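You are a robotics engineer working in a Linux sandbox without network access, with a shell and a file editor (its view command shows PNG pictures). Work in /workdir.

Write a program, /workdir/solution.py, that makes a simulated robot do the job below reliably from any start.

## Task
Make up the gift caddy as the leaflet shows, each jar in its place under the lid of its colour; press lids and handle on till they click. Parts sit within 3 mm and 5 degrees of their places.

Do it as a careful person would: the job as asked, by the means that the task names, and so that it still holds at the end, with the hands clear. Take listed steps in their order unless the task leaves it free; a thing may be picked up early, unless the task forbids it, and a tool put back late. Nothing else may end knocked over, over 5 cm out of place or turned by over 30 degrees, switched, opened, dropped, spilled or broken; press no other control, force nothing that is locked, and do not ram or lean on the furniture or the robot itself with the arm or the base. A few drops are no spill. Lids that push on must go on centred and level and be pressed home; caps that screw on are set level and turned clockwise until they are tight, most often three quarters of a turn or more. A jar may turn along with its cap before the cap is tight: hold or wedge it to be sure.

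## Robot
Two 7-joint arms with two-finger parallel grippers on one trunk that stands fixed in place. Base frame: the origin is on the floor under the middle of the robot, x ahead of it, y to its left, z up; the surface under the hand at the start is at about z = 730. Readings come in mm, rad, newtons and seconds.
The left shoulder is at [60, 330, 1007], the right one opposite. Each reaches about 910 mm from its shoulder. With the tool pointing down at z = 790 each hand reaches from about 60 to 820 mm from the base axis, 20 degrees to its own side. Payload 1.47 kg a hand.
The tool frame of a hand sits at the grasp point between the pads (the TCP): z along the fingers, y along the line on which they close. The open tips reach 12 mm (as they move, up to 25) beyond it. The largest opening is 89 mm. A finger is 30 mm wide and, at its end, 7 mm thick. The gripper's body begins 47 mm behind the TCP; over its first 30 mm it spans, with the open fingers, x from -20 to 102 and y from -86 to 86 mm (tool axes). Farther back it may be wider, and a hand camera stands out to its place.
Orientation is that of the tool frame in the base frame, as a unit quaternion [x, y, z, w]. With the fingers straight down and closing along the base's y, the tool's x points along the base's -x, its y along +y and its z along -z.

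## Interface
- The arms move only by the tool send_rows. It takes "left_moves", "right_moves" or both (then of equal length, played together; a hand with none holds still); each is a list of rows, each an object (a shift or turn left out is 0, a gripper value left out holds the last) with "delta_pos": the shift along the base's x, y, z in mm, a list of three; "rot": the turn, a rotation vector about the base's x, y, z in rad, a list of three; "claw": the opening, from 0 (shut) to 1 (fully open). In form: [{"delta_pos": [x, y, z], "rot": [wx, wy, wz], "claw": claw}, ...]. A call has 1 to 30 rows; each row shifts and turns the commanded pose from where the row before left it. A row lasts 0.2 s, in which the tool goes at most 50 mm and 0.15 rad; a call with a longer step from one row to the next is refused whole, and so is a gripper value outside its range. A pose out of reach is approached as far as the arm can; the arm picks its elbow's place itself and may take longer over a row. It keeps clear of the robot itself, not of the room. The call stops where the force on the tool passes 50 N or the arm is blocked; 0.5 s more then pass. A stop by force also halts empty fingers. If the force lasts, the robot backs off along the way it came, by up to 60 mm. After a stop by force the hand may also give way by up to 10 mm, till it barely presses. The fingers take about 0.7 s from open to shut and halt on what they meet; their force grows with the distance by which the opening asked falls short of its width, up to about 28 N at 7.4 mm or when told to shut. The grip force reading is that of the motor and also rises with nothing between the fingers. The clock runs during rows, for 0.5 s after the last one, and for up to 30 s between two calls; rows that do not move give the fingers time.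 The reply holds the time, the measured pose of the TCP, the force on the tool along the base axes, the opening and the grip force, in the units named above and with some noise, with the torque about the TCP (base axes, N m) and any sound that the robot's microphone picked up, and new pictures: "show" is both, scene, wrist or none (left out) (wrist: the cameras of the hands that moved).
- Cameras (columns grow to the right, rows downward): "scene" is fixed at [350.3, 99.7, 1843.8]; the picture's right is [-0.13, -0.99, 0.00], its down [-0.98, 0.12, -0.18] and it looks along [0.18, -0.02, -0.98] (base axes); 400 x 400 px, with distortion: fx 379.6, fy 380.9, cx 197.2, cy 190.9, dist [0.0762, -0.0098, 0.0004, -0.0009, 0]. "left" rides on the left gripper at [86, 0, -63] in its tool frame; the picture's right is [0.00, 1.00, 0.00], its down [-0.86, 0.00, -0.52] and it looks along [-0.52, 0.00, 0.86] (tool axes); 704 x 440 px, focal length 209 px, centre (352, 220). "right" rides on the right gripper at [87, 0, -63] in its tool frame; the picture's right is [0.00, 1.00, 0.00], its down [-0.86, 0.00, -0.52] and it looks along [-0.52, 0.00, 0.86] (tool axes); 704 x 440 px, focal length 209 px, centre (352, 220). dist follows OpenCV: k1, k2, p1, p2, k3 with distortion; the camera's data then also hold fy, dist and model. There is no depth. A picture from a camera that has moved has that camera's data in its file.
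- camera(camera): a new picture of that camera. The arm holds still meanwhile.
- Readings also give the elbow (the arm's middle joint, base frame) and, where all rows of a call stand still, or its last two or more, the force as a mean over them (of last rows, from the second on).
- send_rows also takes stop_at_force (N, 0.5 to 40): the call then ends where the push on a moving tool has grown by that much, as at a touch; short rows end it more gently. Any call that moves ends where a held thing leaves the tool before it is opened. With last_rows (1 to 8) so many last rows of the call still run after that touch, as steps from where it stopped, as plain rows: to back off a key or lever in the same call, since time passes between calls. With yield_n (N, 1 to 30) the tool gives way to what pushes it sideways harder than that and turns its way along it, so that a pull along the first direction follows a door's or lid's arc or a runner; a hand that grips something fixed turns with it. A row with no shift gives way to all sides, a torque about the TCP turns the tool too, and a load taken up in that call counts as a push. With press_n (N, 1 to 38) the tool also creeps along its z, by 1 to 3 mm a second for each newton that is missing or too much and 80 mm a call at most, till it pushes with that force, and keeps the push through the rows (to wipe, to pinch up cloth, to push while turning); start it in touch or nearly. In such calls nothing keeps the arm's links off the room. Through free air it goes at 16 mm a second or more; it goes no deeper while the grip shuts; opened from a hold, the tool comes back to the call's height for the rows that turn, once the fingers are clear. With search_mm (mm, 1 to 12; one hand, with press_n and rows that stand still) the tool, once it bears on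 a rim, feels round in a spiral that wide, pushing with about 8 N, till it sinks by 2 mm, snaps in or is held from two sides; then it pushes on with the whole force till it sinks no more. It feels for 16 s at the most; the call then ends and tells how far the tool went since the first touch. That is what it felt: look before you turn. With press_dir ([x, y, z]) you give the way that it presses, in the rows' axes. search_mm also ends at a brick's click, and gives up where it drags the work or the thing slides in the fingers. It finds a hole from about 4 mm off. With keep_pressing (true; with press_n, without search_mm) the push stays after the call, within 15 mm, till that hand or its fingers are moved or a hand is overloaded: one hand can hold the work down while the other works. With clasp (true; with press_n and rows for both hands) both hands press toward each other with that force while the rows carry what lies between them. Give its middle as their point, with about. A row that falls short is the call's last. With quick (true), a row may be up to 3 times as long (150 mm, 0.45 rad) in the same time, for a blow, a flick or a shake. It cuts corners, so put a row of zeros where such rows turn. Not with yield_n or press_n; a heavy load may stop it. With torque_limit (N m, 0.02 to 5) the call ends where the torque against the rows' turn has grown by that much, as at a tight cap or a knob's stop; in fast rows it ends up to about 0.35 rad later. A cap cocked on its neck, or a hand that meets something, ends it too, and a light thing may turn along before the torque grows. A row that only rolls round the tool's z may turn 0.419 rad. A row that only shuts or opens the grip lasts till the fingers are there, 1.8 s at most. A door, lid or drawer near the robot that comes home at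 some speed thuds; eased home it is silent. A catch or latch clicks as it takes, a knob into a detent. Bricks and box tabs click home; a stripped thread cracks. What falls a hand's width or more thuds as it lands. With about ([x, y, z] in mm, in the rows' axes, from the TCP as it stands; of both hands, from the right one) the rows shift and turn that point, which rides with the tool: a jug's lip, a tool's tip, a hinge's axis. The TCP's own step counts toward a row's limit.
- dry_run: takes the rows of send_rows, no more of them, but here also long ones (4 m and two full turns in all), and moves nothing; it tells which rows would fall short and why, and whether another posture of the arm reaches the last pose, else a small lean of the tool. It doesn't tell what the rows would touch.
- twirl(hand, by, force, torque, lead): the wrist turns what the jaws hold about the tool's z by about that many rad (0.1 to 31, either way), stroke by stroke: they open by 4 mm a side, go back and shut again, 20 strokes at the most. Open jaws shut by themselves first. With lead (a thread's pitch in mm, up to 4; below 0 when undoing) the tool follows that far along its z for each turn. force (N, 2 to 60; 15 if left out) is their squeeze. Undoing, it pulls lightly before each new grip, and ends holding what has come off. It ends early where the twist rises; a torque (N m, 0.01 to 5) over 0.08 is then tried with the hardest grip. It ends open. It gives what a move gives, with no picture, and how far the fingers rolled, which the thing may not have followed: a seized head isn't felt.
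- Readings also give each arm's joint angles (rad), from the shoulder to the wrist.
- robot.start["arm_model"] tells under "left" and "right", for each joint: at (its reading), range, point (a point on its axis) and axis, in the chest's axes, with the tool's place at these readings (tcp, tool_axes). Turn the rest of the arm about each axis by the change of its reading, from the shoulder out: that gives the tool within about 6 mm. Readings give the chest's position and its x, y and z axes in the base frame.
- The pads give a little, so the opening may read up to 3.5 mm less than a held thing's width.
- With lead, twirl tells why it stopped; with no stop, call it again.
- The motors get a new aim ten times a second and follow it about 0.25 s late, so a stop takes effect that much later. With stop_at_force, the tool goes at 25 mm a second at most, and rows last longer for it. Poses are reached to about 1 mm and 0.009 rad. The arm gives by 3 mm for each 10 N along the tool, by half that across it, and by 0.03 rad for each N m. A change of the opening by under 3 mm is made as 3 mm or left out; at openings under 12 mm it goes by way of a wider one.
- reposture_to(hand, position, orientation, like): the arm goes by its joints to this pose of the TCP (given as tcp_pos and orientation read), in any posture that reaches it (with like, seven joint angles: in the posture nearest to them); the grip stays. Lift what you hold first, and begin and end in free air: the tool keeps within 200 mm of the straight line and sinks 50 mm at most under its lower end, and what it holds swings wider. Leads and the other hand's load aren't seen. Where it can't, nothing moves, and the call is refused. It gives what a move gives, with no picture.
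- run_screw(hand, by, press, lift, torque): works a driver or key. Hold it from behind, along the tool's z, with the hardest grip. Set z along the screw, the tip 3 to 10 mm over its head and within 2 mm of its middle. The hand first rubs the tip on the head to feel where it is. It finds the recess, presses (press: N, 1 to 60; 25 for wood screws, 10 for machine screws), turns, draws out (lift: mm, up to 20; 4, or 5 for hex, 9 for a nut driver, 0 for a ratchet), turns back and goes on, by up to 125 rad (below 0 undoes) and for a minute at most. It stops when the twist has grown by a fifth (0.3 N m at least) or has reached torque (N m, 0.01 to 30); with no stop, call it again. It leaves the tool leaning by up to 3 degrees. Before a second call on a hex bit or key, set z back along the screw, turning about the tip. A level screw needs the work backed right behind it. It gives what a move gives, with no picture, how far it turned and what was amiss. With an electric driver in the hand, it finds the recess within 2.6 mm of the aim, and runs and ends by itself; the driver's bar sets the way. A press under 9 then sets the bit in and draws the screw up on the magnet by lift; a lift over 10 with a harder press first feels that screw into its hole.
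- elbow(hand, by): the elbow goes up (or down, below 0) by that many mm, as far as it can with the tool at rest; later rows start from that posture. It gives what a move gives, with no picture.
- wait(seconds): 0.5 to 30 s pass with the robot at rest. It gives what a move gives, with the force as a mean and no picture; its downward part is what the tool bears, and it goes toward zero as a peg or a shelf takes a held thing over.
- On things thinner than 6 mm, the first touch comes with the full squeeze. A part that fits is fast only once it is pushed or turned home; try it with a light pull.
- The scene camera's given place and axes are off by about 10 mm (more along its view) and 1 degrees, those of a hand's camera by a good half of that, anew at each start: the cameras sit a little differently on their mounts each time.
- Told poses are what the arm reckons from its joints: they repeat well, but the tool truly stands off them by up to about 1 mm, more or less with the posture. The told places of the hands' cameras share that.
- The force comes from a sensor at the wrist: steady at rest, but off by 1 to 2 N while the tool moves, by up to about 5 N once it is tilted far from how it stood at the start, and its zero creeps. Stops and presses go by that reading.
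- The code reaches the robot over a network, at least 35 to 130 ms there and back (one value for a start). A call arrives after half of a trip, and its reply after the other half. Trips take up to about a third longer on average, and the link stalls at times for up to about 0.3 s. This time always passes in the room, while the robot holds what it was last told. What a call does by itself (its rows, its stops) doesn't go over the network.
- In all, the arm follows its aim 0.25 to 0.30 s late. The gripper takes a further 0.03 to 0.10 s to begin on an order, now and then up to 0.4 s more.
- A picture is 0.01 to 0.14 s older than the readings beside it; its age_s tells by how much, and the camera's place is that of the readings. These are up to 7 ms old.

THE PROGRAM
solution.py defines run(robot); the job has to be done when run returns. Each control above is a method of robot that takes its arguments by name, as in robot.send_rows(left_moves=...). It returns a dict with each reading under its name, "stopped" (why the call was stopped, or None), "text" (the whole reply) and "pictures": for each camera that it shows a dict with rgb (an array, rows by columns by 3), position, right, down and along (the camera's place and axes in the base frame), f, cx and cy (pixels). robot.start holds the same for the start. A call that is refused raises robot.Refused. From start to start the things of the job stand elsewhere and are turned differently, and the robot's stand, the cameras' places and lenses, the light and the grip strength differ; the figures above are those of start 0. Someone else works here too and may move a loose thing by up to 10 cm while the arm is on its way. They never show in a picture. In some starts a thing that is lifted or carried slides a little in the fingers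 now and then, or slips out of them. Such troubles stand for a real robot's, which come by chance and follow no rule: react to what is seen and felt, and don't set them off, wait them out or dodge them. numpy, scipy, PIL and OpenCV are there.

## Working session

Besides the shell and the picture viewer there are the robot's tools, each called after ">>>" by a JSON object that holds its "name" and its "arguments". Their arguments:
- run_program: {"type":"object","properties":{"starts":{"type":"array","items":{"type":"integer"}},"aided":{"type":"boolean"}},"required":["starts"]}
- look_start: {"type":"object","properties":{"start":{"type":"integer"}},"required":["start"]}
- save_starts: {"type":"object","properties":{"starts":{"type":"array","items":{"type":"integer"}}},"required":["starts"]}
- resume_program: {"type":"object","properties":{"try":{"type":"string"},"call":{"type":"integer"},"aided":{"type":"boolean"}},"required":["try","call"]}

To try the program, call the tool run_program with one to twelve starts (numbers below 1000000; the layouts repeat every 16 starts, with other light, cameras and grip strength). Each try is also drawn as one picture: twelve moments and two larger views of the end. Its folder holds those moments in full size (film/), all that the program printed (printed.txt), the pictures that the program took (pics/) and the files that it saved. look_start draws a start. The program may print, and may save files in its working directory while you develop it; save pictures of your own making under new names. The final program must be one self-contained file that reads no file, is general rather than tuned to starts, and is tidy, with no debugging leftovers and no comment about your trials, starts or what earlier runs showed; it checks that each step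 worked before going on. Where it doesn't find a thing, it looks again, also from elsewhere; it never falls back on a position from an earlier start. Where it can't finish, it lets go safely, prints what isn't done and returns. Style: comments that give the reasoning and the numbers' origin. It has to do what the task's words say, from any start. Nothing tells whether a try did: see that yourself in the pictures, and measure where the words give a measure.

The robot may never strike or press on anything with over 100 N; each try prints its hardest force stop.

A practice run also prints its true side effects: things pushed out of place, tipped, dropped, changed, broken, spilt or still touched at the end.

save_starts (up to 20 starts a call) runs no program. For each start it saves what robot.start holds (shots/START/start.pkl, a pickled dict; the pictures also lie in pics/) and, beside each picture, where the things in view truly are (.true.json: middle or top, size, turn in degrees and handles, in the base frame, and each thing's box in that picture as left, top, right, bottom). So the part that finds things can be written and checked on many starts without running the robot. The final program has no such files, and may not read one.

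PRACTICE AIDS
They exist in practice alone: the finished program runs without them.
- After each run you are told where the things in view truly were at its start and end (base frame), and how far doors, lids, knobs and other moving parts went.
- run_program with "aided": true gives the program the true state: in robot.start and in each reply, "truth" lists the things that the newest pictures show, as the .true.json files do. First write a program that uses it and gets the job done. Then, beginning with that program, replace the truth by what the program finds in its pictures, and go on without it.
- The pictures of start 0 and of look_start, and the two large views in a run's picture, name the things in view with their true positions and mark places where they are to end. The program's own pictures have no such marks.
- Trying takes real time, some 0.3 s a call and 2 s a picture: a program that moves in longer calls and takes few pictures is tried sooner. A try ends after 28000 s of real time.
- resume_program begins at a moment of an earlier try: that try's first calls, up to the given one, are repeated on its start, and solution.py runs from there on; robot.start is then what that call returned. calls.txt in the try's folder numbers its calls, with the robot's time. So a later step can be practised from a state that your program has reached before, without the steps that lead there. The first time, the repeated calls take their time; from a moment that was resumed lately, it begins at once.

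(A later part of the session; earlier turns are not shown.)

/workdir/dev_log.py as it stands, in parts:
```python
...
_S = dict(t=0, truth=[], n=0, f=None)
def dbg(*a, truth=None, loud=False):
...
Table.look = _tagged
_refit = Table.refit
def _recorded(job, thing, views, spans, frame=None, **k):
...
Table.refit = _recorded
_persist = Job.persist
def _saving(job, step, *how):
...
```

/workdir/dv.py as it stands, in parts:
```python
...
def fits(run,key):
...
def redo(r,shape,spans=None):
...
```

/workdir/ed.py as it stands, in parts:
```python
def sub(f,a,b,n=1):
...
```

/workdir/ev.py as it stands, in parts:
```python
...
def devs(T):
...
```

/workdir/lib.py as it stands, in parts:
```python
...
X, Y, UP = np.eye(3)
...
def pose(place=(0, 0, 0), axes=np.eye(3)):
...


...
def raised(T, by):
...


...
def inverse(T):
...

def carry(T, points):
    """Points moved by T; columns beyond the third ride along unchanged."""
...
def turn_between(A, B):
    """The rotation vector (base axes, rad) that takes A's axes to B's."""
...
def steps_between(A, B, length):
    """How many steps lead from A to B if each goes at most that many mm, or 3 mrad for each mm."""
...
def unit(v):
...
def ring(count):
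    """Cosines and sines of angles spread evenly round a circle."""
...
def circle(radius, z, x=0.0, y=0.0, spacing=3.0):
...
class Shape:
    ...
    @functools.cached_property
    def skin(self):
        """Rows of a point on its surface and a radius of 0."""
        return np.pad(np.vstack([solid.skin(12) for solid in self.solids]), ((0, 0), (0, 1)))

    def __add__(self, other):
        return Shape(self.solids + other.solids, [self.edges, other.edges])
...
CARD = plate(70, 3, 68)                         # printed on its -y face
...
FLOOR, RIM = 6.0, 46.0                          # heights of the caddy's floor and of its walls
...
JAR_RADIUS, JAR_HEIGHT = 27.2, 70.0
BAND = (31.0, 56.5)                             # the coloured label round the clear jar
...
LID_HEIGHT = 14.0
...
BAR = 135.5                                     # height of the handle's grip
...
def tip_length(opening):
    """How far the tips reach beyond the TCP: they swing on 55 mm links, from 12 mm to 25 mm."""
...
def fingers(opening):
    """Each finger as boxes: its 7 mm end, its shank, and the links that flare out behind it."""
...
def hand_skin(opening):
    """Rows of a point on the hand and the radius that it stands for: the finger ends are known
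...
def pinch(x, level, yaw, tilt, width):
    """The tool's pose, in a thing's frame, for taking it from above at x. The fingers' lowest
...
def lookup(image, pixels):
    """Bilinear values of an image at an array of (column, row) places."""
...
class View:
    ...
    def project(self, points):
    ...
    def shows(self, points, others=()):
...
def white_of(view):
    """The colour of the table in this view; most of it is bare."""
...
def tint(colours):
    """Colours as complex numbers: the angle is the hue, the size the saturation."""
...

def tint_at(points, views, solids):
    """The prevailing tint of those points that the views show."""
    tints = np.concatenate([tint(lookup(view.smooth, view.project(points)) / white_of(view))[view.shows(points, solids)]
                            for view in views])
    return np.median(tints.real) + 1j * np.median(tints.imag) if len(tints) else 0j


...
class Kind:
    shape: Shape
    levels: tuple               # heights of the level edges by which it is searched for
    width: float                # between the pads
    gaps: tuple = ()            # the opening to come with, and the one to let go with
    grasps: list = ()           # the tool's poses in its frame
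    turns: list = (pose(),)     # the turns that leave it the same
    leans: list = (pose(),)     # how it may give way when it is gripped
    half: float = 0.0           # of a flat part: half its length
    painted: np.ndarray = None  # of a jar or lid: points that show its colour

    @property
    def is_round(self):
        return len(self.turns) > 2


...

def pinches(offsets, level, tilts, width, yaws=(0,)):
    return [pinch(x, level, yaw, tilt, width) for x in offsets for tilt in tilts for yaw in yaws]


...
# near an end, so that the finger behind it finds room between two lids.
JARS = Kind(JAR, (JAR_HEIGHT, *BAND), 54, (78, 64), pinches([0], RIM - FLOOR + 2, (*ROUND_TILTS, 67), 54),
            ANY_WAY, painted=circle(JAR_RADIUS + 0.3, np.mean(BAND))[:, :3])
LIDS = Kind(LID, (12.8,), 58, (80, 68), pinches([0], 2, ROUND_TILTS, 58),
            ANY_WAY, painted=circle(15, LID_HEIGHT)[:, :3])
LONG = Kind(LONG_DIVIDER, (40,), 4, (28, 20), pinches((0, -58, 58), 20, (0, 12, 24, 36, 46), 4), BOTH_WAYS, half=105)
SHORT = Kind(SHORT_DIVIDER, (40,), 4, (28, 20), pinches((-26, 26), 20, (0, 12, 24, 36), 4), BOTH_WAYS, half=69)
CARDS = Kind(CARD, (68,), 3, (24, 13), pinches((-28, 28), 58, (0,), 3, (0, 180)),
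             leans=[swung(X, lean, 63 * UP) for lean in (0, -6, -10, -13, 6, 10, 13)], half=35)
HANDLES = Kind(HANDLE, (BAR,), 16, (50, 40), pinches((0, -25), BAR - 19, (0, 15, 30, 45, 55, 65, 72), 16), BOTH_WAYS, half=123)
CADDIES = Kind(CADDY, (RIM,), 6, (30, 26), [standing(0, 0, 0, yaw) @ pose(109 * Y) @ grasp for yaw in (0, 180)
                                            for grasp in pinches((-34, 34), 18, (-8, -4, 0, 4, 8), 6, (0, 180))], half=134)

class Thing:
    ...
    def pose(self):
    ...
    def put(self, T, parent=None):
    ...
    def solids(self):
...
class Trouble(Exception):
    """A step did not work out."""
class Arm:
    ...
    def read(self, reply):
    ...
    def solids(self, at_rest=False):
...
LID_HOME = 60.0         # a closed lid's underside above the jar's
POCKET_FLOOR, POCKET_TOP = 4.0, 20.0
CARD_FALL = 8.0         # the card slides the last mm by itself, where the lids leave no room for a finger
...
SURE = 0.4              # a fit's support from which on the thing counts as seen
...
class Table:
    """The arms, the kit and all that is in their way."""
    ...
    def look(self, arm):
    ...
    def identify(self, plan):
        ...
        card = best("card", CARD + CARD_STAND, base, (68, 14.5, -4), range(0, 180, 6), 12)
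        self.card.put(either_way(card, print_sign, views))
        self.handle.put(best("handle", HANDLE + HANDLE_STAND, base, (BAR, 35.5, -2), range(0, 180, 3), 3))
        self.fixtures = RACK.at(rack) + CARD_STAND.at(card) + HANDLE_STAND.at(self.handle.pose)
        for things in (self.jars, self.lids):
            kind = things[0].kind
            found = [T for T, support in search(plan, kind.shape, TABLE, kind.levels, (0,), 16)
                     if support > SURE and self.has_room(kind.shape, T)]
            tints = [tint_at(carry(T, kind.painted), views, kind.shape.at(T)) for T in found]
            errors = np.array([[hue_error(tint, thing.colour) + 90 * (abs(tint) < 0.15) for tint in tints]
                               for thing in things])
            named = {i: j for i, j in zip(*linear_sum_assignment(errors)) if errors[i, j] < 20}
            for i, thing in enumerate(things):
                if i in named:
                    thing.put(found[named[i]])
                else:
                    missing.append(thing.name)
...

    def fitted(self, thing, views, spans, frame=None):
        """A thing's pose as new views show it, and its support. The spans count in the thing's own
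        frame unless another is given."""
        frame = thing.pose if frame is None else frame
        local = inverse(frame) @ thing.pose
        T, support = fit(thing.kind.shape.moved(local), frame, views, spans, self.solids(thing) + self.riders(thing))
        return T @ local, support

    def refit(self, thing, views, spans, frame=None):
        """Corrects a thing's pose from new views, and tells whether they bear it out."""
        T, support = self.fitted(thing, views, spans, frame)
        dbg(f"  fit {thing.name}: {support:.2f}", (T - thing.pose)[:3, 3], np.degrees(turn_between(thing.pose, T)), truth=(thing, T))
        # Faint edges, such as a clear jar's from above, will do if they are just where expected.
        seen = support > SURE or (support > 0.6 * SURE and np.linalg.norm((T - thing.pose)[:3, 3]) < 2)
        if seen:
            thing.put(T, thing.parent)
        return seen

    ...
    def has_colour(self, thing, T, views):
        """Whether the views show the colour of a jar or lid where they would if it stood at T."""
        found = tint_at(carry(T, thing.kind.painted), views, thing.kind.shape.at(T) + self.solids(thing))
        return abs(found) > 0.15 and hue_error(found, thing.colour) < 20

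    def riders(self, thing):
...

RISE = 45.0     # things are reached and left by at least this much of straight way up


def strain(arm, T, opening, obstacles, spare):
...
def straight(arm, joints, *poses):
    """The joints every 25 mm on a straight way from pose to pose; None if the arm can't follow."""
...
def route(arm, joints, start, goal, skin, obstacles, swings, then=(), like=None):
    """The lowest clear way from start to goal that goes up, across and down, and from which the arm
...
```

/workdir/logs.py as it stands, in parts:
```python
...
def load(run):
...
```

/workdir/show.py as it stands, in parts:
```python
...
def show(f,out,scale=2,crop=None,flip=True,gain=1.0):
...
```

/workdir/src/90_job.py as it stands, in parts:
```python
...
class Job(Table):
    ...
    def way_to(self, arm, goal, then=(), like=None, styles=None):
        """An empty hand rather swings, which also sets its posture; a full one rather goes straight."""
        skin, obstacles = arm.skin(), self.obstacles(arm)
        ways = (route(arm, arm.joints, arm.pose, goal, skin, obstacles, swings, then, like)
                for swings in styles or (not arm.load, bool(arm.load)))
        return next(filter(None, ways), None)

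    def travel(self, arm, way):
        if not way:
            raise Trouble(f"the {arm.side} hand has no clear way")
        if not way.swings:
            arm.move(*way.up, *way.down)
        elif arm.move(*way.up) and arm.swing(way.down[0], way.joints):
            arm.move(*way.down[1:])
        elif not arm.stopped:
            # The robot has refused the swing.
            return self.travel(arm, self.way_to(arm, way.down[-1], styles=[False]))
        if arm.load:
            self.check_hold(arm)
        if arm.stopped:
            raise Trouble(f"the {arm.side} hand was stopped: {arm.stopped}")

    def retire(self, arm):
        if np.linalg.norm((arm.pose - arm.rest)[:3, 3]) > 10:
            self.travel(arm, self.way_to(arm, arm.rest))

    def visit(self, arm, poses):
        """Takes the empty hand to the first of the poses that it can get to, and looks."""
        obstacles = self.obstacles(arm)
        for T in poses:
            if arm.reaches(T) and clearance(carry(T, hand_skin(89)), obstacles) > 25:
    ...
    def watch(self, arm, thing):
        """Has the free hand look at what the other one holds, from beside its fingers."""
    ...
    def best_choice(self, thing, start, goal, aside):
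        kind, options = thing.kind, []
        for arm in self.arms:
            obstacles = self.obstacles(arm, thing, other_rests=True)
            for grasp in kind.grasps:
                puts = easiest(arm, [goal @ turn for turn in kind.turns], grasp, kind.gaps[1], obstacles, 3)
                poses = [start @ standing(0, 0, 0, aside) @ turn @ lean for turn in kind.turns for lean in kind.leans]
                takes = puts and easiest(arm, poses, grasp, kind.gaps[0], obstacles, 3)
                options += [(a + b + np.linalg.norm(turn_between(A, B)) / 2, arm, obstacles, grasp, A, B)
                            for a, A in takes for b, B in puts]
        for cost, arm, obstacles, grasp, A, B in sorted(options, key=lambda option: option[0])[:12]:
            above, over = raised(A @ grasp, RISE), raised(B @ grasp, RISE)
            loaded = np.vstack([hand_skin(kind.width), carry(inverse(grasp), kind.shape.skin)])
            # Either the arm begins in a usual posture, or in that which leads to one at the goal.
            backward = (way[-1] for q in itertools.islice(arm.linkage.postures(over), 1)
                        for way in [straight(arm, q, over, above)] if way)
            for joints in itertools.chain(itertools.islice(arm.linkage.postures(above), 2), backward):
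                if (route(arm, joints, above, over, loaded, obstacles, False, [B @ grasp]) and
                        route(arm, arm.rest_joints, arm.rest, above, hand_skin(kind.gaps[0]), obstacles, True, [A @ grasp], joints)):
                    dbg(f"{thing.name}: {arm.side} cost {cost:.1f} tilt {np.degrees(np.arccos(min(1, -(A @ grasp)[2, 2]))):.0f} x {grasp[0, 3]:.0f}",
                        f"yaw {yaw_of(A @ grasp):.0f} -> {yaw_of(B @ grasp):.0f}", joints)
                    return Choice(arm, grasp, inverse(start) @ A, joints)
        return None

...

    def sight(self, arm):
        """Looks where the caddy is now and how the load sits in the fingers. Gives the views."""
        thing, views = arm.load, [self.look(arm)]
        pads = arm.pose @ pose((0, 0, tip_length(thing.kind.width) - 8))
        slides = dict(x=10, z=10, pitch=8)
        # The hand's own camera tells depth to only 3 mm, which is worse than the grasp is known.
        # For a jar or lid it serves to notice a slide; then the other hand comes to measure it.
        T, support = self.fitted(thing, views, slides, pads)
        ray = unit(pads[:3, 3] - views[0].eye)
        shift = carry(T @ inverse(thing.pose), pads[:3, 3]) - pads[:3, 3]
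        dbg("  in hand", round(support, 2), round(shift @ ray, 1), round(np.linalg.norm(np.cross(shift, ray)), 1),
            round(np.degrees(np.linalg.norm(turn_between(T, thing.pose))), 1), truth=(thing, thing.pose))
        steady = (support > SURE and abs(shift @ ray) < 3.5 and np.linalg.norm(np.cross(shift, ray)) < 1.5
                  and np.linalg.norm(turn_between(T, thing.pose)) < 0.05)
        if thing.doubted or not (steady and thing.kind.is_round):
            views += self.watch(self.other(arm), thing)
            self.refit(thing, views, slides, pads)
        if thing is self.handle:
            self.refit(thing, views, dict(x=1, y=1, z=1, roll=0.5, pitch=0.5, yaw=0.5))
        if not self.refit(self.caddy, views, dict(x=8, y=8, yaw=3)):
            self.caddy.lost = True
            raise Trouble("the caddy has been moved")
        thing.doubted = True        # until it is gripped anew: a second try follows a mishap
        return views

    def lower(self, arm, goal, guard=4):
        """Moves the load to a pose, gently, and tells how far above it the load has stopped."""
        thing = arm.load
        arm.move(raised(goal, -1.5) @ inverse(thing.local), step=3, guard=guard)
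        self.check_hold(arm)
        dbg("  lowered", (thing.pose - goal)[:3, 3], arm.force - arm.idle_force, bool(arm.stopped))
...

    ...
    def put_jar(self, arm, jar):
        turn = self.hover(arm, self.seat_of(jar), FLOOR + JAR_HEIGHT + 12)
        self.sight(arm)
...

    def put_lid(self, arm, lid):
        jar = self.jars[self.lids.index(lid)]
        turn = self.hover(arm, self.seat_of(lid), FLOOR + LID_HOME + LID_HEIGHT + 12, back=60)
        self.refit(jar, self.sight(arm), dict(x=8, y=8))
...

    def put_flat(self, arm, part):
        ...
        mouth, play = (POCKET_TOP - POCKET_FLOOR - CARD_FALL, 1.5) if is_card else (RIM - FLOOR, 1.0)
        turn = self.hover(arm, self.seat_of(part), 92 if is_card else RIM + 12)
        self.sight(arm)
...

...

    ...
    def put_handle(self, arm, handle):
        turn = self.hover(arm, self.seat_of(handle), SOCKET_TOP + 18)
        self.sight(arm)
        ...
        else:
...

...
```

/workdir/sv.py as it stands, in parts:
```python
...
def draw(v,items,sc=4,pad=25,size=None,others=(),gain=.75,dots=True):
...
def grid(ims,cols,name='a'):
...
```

```bash
cd /workdir
cat > /tmp/e1.py <<'E'
import sys; sys.path.insert(0,'/workdir')
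from ed import sub
# ---- colours only where they face the camera
sub('62','''def tint_at(points, views, solids):
    """The prevailing tint of those points that the views show."""
    tints = np.concatenate([tint(lookup(view.smooth, view.project(points)) / white_of(view))[view.shows(points, solids)]
                            for view in views])
    return np.median(tints.real) + 1j * np.median(tints.imag) if len(tints) else 0j
''','''def tint_at(paint, T, views, solids):
    """The prevailing tint of a thing at T. Its paint is given as rows of a point and the way that
    it faces; a point counts only in the views that see it, and not just edge-on."""
    points, facing = carry(T, paint[:, :3]), paint[:, 3:] @ T[:3, :3].T
    tints = np.concatenate([
        tint(lookup(view.smooth, view.project(points)) / white_of(view))[
            view.shows(points, solids) & ((unit(view.eye - points) * facing).sum(axis=1) > 0.2)] for view in views])
    return np.median(tints.real) + 1j * np.median(tints.imag) if len(tints) else 0j
''')
sub('65','''    painted: np.ndarray = None  # of a jar or lid: points that show its colour
''','''    paint: np.ndarray = None    # of a jar or lid: points that show its colour, and the way they face
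''')
sub('65','''ANY_WAY, painted=circle(JAR_RADIUS + 0.3, np.mean(BAND))[:, :3])''','''ANY_WAY, paint=np.array([(*(way * (JAR_RADIUS + 0.3)), np.mean(BAND), *way, 0) for way in ring(60)]))''')
sub('65','''ANY_WAY, painted=circle(15, LID_HEIGHT)[:, :3])''','''ANY_WAY, paint=np.array([(*(way * 15), LID_HEIGHT, *UP) for way in ring(30)]))''')
sub('75','tint_at(carry(T, kind.painted), views,','tint_at(kind.paint, T, views,')
sub('75','tint_at(carry(T, thing.kind.painted), views,','tint_at(thing.kind.paint, T, views,')
# ---- deeper grasps on dividers
sub('65','''def pinches(offsets, level, tilts, width, yaws=(0,)):
    return [pinch(x, level, yaw, tilt, width) for x in offsets for tilt in tilts for yaw in yaws]
''','''def pinches(offsets, levels, tilts, width, yaws=(0,)):
    return [pinch(x, level, yaw, tilt, width) for x, level, tilt, yaw in itertools.product(offsets, levels, tilts, yaws)]
''')
sub('65','pinches([0], RIM - FLOOR + 2,','pinches([0], [RIM - FLOOR + 2],')
sub('65','pinches([0], 2,','pinches([0], [2],')
sub('65','pinches((0, -58, 58), 20,','pinches((0, -58, 58), (10, 20),')
sub('65','pinches((-26, 26), 20,','pinches((-26, 26), (10, 20),')
sub('65','pinches((-28, 28), 58,','pinches((-28, 28), [58],')
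sub('65','pinches((0, -25), BAR - 19,','pinches((0, -25), [BAR - 19],')
sub('65','pinches((-34, 34), 18,','pinches((-34, 34), [18],')
sub('90','''                options += [(a + b + np.linalg.norm(turn_between(A, B)) / 2, arm, obstacles, grasp, A, B)
''','''                # A grasp is the safer the deeper and the nearer the middle it is.
                risk = np.linalg.norm(grasp[:3, 3]) / 8
                options += [(a + b + risk + np.linalg.norm(turn_between(A, B)) / 2, arm, obstacles, grasp, A, B)
''')
# ---- room under a load
sub('70','''    def skin(self):
        """The hand with what it holds, in the tool frame."""
        held = [carry(self.load.local, self.load.kind.shape.skin)] if self.load else []
        return np.vstack([hand_skin(round(self.opening))] + held)
''','''    def skin(self, slide=0):
        """The hand with what it holds, in the tool frame; the load also as if it had slid down."""
        held = [carry(inverse(self.pose) @ raised(self.load.pose, -by), self.load.kind.shape.skin)
                for by in {0, slide} if self.load]
        return np.vstack([hand_skin(round(self.opening))] + held)
''')
sub('80','''RISE = 45.0     # things are reached and left by at least this much of straight way up
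''','''RISE = 45.0     # things are reached and left by at least this much of straight way up
SLIDE = 20.0    # about as far as a thing can slide down between the pads and still be held
''')
sub('90','''        """An empty hand rather swings, which also sets its posture; a full one rather goes straight."""
        skin, obstacles = arm.skin(), self.obstacles(arm)
        ways = (route(arm, arm.joints, arm.pose, goal, skin, obstacles, swings, then, like)
                for swings in styles or (not arm.load, bool(arm.load)))
''','''        """An empty hand rather swings, which also sets its posture. A full one rather goes straight,
        and if it can, high enough for a load that slides."""
        obstacles = self.obstacles(arm)
        ways = (route(arm, arm.joints, arm.pose, goal, arm.skin(slide), obstacles, swings, then, like)
                for slide in ((SLIDE, 0) if arm.load else (0,)) for swings in styles or (not arm.load, bool(arm.load)))
''')
sub('90','''        if arm.stopped:
            raise Trouble(f"the {arm.side} hand was stopped: {arm.stopped}")

    def retire(self, arm):
        if np.linalg.norm((arm.pose - arm.rest)[:3, 3]) > 10:
            self.travel(arm, self.way_to(arm, arm.rest))
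''','''        if arm.stopped or steps_between(arm.pose, way.down[-1], 12) > 1:
            raise Trouble(f"the {arm.side} hand didn't get there: {arm.stopped or 'out of reach'}")

    def retire(self, *arms):
        """Takes arms to their resting places; where one is in the other's way, that one goes first."""
        for arm in arms:
            if np.linalg.norm((arm.pose - arm.rest)[:3, 3]) > 10:
                way, other = self.way_to(arm, arm.rest), self.other(arm)
                if not way:
                    self.travel(other, self.way_to(other, other.rest))
                self.travel(arm, way or self.way_to(arm, arm.rest))
''')
sub('90','def retire(self, *arms):\n        """Takes arms to their resting places; where one is in the other\'s way, that one goes first."""\n        for arm in arms:\n            if np.linalg.norm((arm.pose - arm.rest)[:3, 3]) > 10:\n                way, other = self.way_to(arm, arm.rest), self.other(arm)\n                if not way:\n                    self.travel(other, self.way_to(other, other.rest))\n                self.travel(arm, way or self.way_to(arm, arm.rest))\n',
'''def retire(self, arm):
        """Takes an arm to its resting place; if the other one is in its way, that one goes first."""
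        if np.linalg.norm((arm.pose - arm.rest)[:3, 3]) > 10:
            way, other = self.way_to(arm, arm.rest), self.other(arm)
            if not way:
                self.travel(other, self.way_to(other, other.rest))
            self.travel(arm, way or self.way_to(arm, arm.rest))
''')
# ---- how the load sits
s=open('/workdir/src/90_job.py').read()
a=s.index('    def sight(self, arm):'); b=s.index('    def lower(self')
s=s[:a]+'''    def in_hand(self, arm, views):
        """The load's pose as the views show it, and whether it has slid between the pads. That
        counts only where it fits the pictures clearly better than the grasp as it was made."""
        thing = arm.load
        pads = arm.pose @ pose((0, 0, tip_length(thing.kind.width) - 8))
        kept = self.fitted(thing, views, dict(x=3, z=4, pitch=3), pads)
        slid = max((self.fitted(thing, views, dict(x=7, z=7, pitch=7), pads, raised(thing.pose, -by))
                    for by in np.linspace(0, SLIDE, 3)), key=lambda pair: pair[1])
        has_slid = slid[1] > max(kept[1] + 0.12, 0.6 * SURE)
        dbg("  in hand", len(views), round(kept[1], 2), round(slid[1], 2), "SLID" * has_slid, (slid[0] - thing.pose)[:3, 3], truth=(thing, thing.pose))
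        return (slid if has_slid else kept)[0], has_slid

    def sight(self, arm):
        """Looks where the caddy is now and how the load sits in the fingers. Gives the views.

        The hand's own camera sees a flat part edge-on and tells depth to only 3 mm. So the other
        hand comes to look from the side, but for a jar or lid that shows no sign of a slide."""
        thing, views = arm.load, [self.look(arm)]
        if thing.doubted or not thing.kind.is_round or self.in_hand(arm, views)[1]:
            views += self.watch(self.other(arm), thing)
            T, has_slid = self.in_hand(arm, views)
            thing.put(T if has_slid or thing.doubted or not thing.kind.is_round else thing.pose, arm)
            dbg("  held", truth=(thing, thing.pose))
        if thing is self.handle:
            self.refit(thing, views, dict(x=1, y=1, z=1, roll=0.5, pitch=0.5, yaw=0.5))
        if not self.refit(self.caddy, views, dict(x=8, y=8, yaw=3)):
            self.caddy.lost = True
            raise Trouble("the caddy has been moved")
        thing.doubted = True        # until it is gripped anew: a second try follows a mishap
        return views

'''+s[b:]
open('/workdir/src/90_job.py','w').write(s)
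sub('75','''    def fitted(self, thing, views, spans, frame=None):
        """A thing's pose as new views show it, and its support. The spans count in the thing's own
        frame unless another is given."""
        frame = thing.pose if frame is None else frame
        local = inverse(frame) @ thing.pose
''','''    def fitted(self, thing, views, spans, frame=None, guess=None):
        """A thing's pose as new views show it, and its support. The fit starts from its known pose
        and the spans count in its own frame, unless others are given."""
        guess = thing.pose if guess is None else guess
        frame = guess if frame is None else frame
        local = inverse(frame) @ guess
''')
sub('75','''    def refit(self, thing, views, spans, frame=None):''','''    def refit(self, thing, views, spans):''')
sub('75','self.fitted(thing, views, spans, frame)\n        dbg','self.fitted(thing, views, spans)\n        dbg')
sub('90','FLOOR + JAR_HEIGHT + 12)','FLOOR + JAR_HEIGHT + HOVER)')
sub('90','FLOOR + LID_HOME + LID_HEIGHT + 12, back=60)','LIDS_TOP + HOVER, back=60)')
sub('90','92 if is_card else RIM + 12)','(LIDS_TOP if is_card else RIM) + HOVER)')
sub('90','SOCKET_TOP + 18)','SOCKET_TOP + HOVER)')
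sub('80','''can slide down between the pads and still be held
''','''can slide down between the pads and still be held
HOVER = SLIDE + 8       # how far above its surroundings a load waits for the last look
''')
sub('75','''POCKET_FLOOR, POCKET_TOP''','''LIDS_TOP = FLOOR + LID_HOME + LID_HEIGHT
POCKET_FLOOR, POCKET_TOP''')
E
python /tmp/e1.py && python - <<'E'
s=open('/workdir/dev_log.py').read()
a=s.index('_refit = Table.refit'); b=s.index('_persist = Job')
s=s[:a]+'''def _record(job, thing, views, spans, frame, T):
    plain = lambda S: [(s.T, s.half, s.is_round) for s in S]
    with open(_S.get('fits', 'fits.pkl'), 'ab') as f:
        _pk.dump(dict(name=thing.name, T=T, frame=frame, spans=spans, held=thing.parent in job.arms, placed=thing.parent is job.caddy, others=plain(job.solids(thing) + job.riders(thing)),
                      views=[(v.n, v.side, v.camera, plain(v.blind)) for v in views if hasattr(v, 'n')], truth=_S['truth']), f)
_fitted = Table.fitted
def _recorded(job, thing, views, spans, frame=None, guess=None):
    if guess is None: _record(job, thing, views, spans, frame, thing.pose)
    return _fitted(job, thing, views, spans, frame, guess)
Table.fitted = _recorded
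'''+s[b:]
open('/workdir/dev_log.py','w').write(s)
E
python build.py; grep -n 'def put_jar' src/90_job.py
```

```text
297:    def put_jar(self, arm, jar):
```

```bash
cd /workdir && cat > t_tmp.py <<'E'
from dv import *
from ev import devs
import os
ims=[]
for d in sorted(glob.glob('runs/01[78]*')):
    T=pickle.load(open(d+'/end_truth.pkl','rb')); D=dict(devs(T) or [])
    if 'gifc' not in D or np.linalg.norm(D['gifc'])>10: continue
    r=[r for r in fits(d[5:],'card') if r['placed']][-1]
    Tf,s,e=redo(r,CARD,dict(x=3,y=2,z=3,roll=6,pitch=2)); l=inverse(r['T'])@Tf
    print(d[5:],D['gifc'],[t['foot_top_z'] for t in T if 'card' in t['name']],'fit',round(s,2),'mid',carry(l,(0,0,34))-(0,0,34),'top',carry(l,(0,0,68))-(0,0,68),np.degrees(turn_between(pose(),l)))
    if d[5:] in('017_start10','018_start21'): ims+=[draw(v,[(CARD,r['T'])],size=350) for v in r['views']]
grid(ims,4)
E
python t_tmp.py
```

```text
017_start0 [ 0.5 -0.7  0. ] [[734.0, 802.0]] fit 0.59 mid [ 1.8 -0.7  2. ] top [ 2.1 -0.5  2. ] [-0.4  0.6 -0. ]
017_start10 [-2.5 -0.7  0. ] [[734.0, 802.0]] fit 0.58 mid [ 1.5 -0.6  0.9] top [ 1.7 -0.6  0.9] [0.  0.3 0. ]
017_start11 [ 0.2 -0.5  0. ] [[734.0, 802.0]] fit 0.7 mid [-0.3  0.2 -0.5] top [-0.3  0.2 -0.5] [ 0.  -0.1 -0. ]
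017_start13 [-1.   0.2  0. ] [[734.0, 802.0]] fit 0.65 mid [-0.1 -1.5  0.7] top [-0.  -2.9  0.6] [ 2.3  0.1 -0. ]
017_start2 [-0.4  1.4  0. ] [[734.0, 802.0]] fit 0.73 mid [-2.5 -0.2 -1.5] top [-2.8 -0.1 -1.5] [-0.3 -0.5 -0. ]
017_start3 [-0.5 -1.1  0. ] [[734.0, 802.0]] fit 0.71 mid [0.3 0.5 1. ] top [0.2 1.4 1. ] [-1.5 -0.1 -0. ]
017_start4 [-0.5  1.3  0. ] [[734.0, 802.0]] fit 0.77 mid [-0.8 -1.5  0.3] top [-0.9 -1.5  0.3] [ 0.  -0.2 -0. ]
017_start9 [-0.   0.1  0. ] [[734.0, 802.0]] fit 0.76 mid [-0.2 -0.3 -0.3] top [-0.2  0.2 -0.3] [-0.9  0.1  0. ]
018_start18 [0.5 1.  0. ] [[734.0, 802.0]] fit 0.8 mid [0.7 0.5 0.2] top [0.7 0.4 0.2] [ 0.2 -0.1 -0. ]
018_start21 [0.5 0.2 0. ] [[734.0, 802.0]] fit 0.71 mid [ 0.3  0.5 -0.4] top [-0.   0.9 -0.4] [-0.6 -0.5 -0. ]
018_start22 [-0.6 -0.5  0. ] [[734.0, 802.0]] fit 0.77 mid [ 0.1 -0.6 -1.3] top [ 0.1 -0.1 -1.3] [-0.8  0.  -0. ]
018_start23 [ 0.2 -0.1  0. ] [[734.0, 802.0]] fit 0.7 mid [ 1.   1.1 -0.3] top [ 1.2  1.5 -0.3] [-0.7  0.3 -0. ]
018_start24 [-1.6 -0.2  0. ] [[734.0, 802.0]] fit 0.77 mid [-1.2 -1.3  1.5] top [-1.3 -2.3  1.5] [ 1.6 -0.1  0. ]
018_start26 [0.5 0.  0. ] [[734.0, 802.0]] fit 0.6 mid [ 0.  -0.3  1.2] top [ 0.1 -0.3  1.2] [ 0.   0.1 -0. ]
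018_start27 [-2.6 -0.8  2. ] [[736.0, 805.0]] fit 0.72 mid [ 0.2  0.3 -0.5] top [ 0.   0.4 -0.5] [-0.1 -0.3  0. ]
018_start30 [1.  0.7 0. ] [[734.0, 802.0]] fit 0.73 mid [0.1 0.7 0.1] top [0.2 1.5 0.1] [-1.3  0.1  0. ]
018_start31 [-0.5  0.7  0. ] [[734.0, 802.0]] fit 0.82 mid [-1.2 -0.2 -0.5] top [-1.3 -0.1 -0.5] [-0.1 -0.1 -0. ]
```

View /workdir/v/a.png

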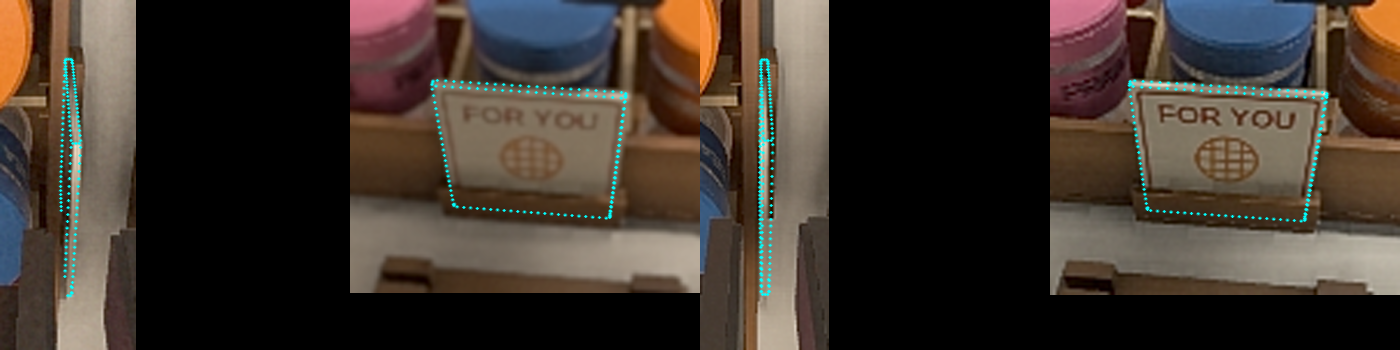

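```bash
cd /workdir && ls && wc -l src/*
```

```text
ba.py
build.py
cal.pkl
cal0.pkl
common.py
dev_log.py
dv.py
ed.py
ev.py
exp.py
kin.py
lib.py
logs.py
mkworlds.py
mkworlds2.py
old
ortho.py
pics
runs
shots
show.py
solution.py
src
start0
survey_tmp.py
sv.py
t_bias.py
t_cal.py
t_col.py
t_fing.py
t_inhand.py
t_map.py
t_plan.py
t_search.py
t_shape.py
t_shape2.py
t_show.py
t_slide.py
t_slips.py
t_tmp.py
t_track.py
tmp
tr.py
v
   85 src/10_geometry.py
   81 src/20_kinematics.py
  127 src/30_solids.py
   83 src/35_kit.py
   55 src/40_hand.py
  143 src/50_vision.py
   71 src/55_calibration.py
   64 src/60_search.py
  104 src/62_reading.py
   63 src/65_things.py
  136 src/70_arm.py
  166 src/75_table.py
  114 src/80_planning.py
  444 src/90_job.py
 1736 total
```

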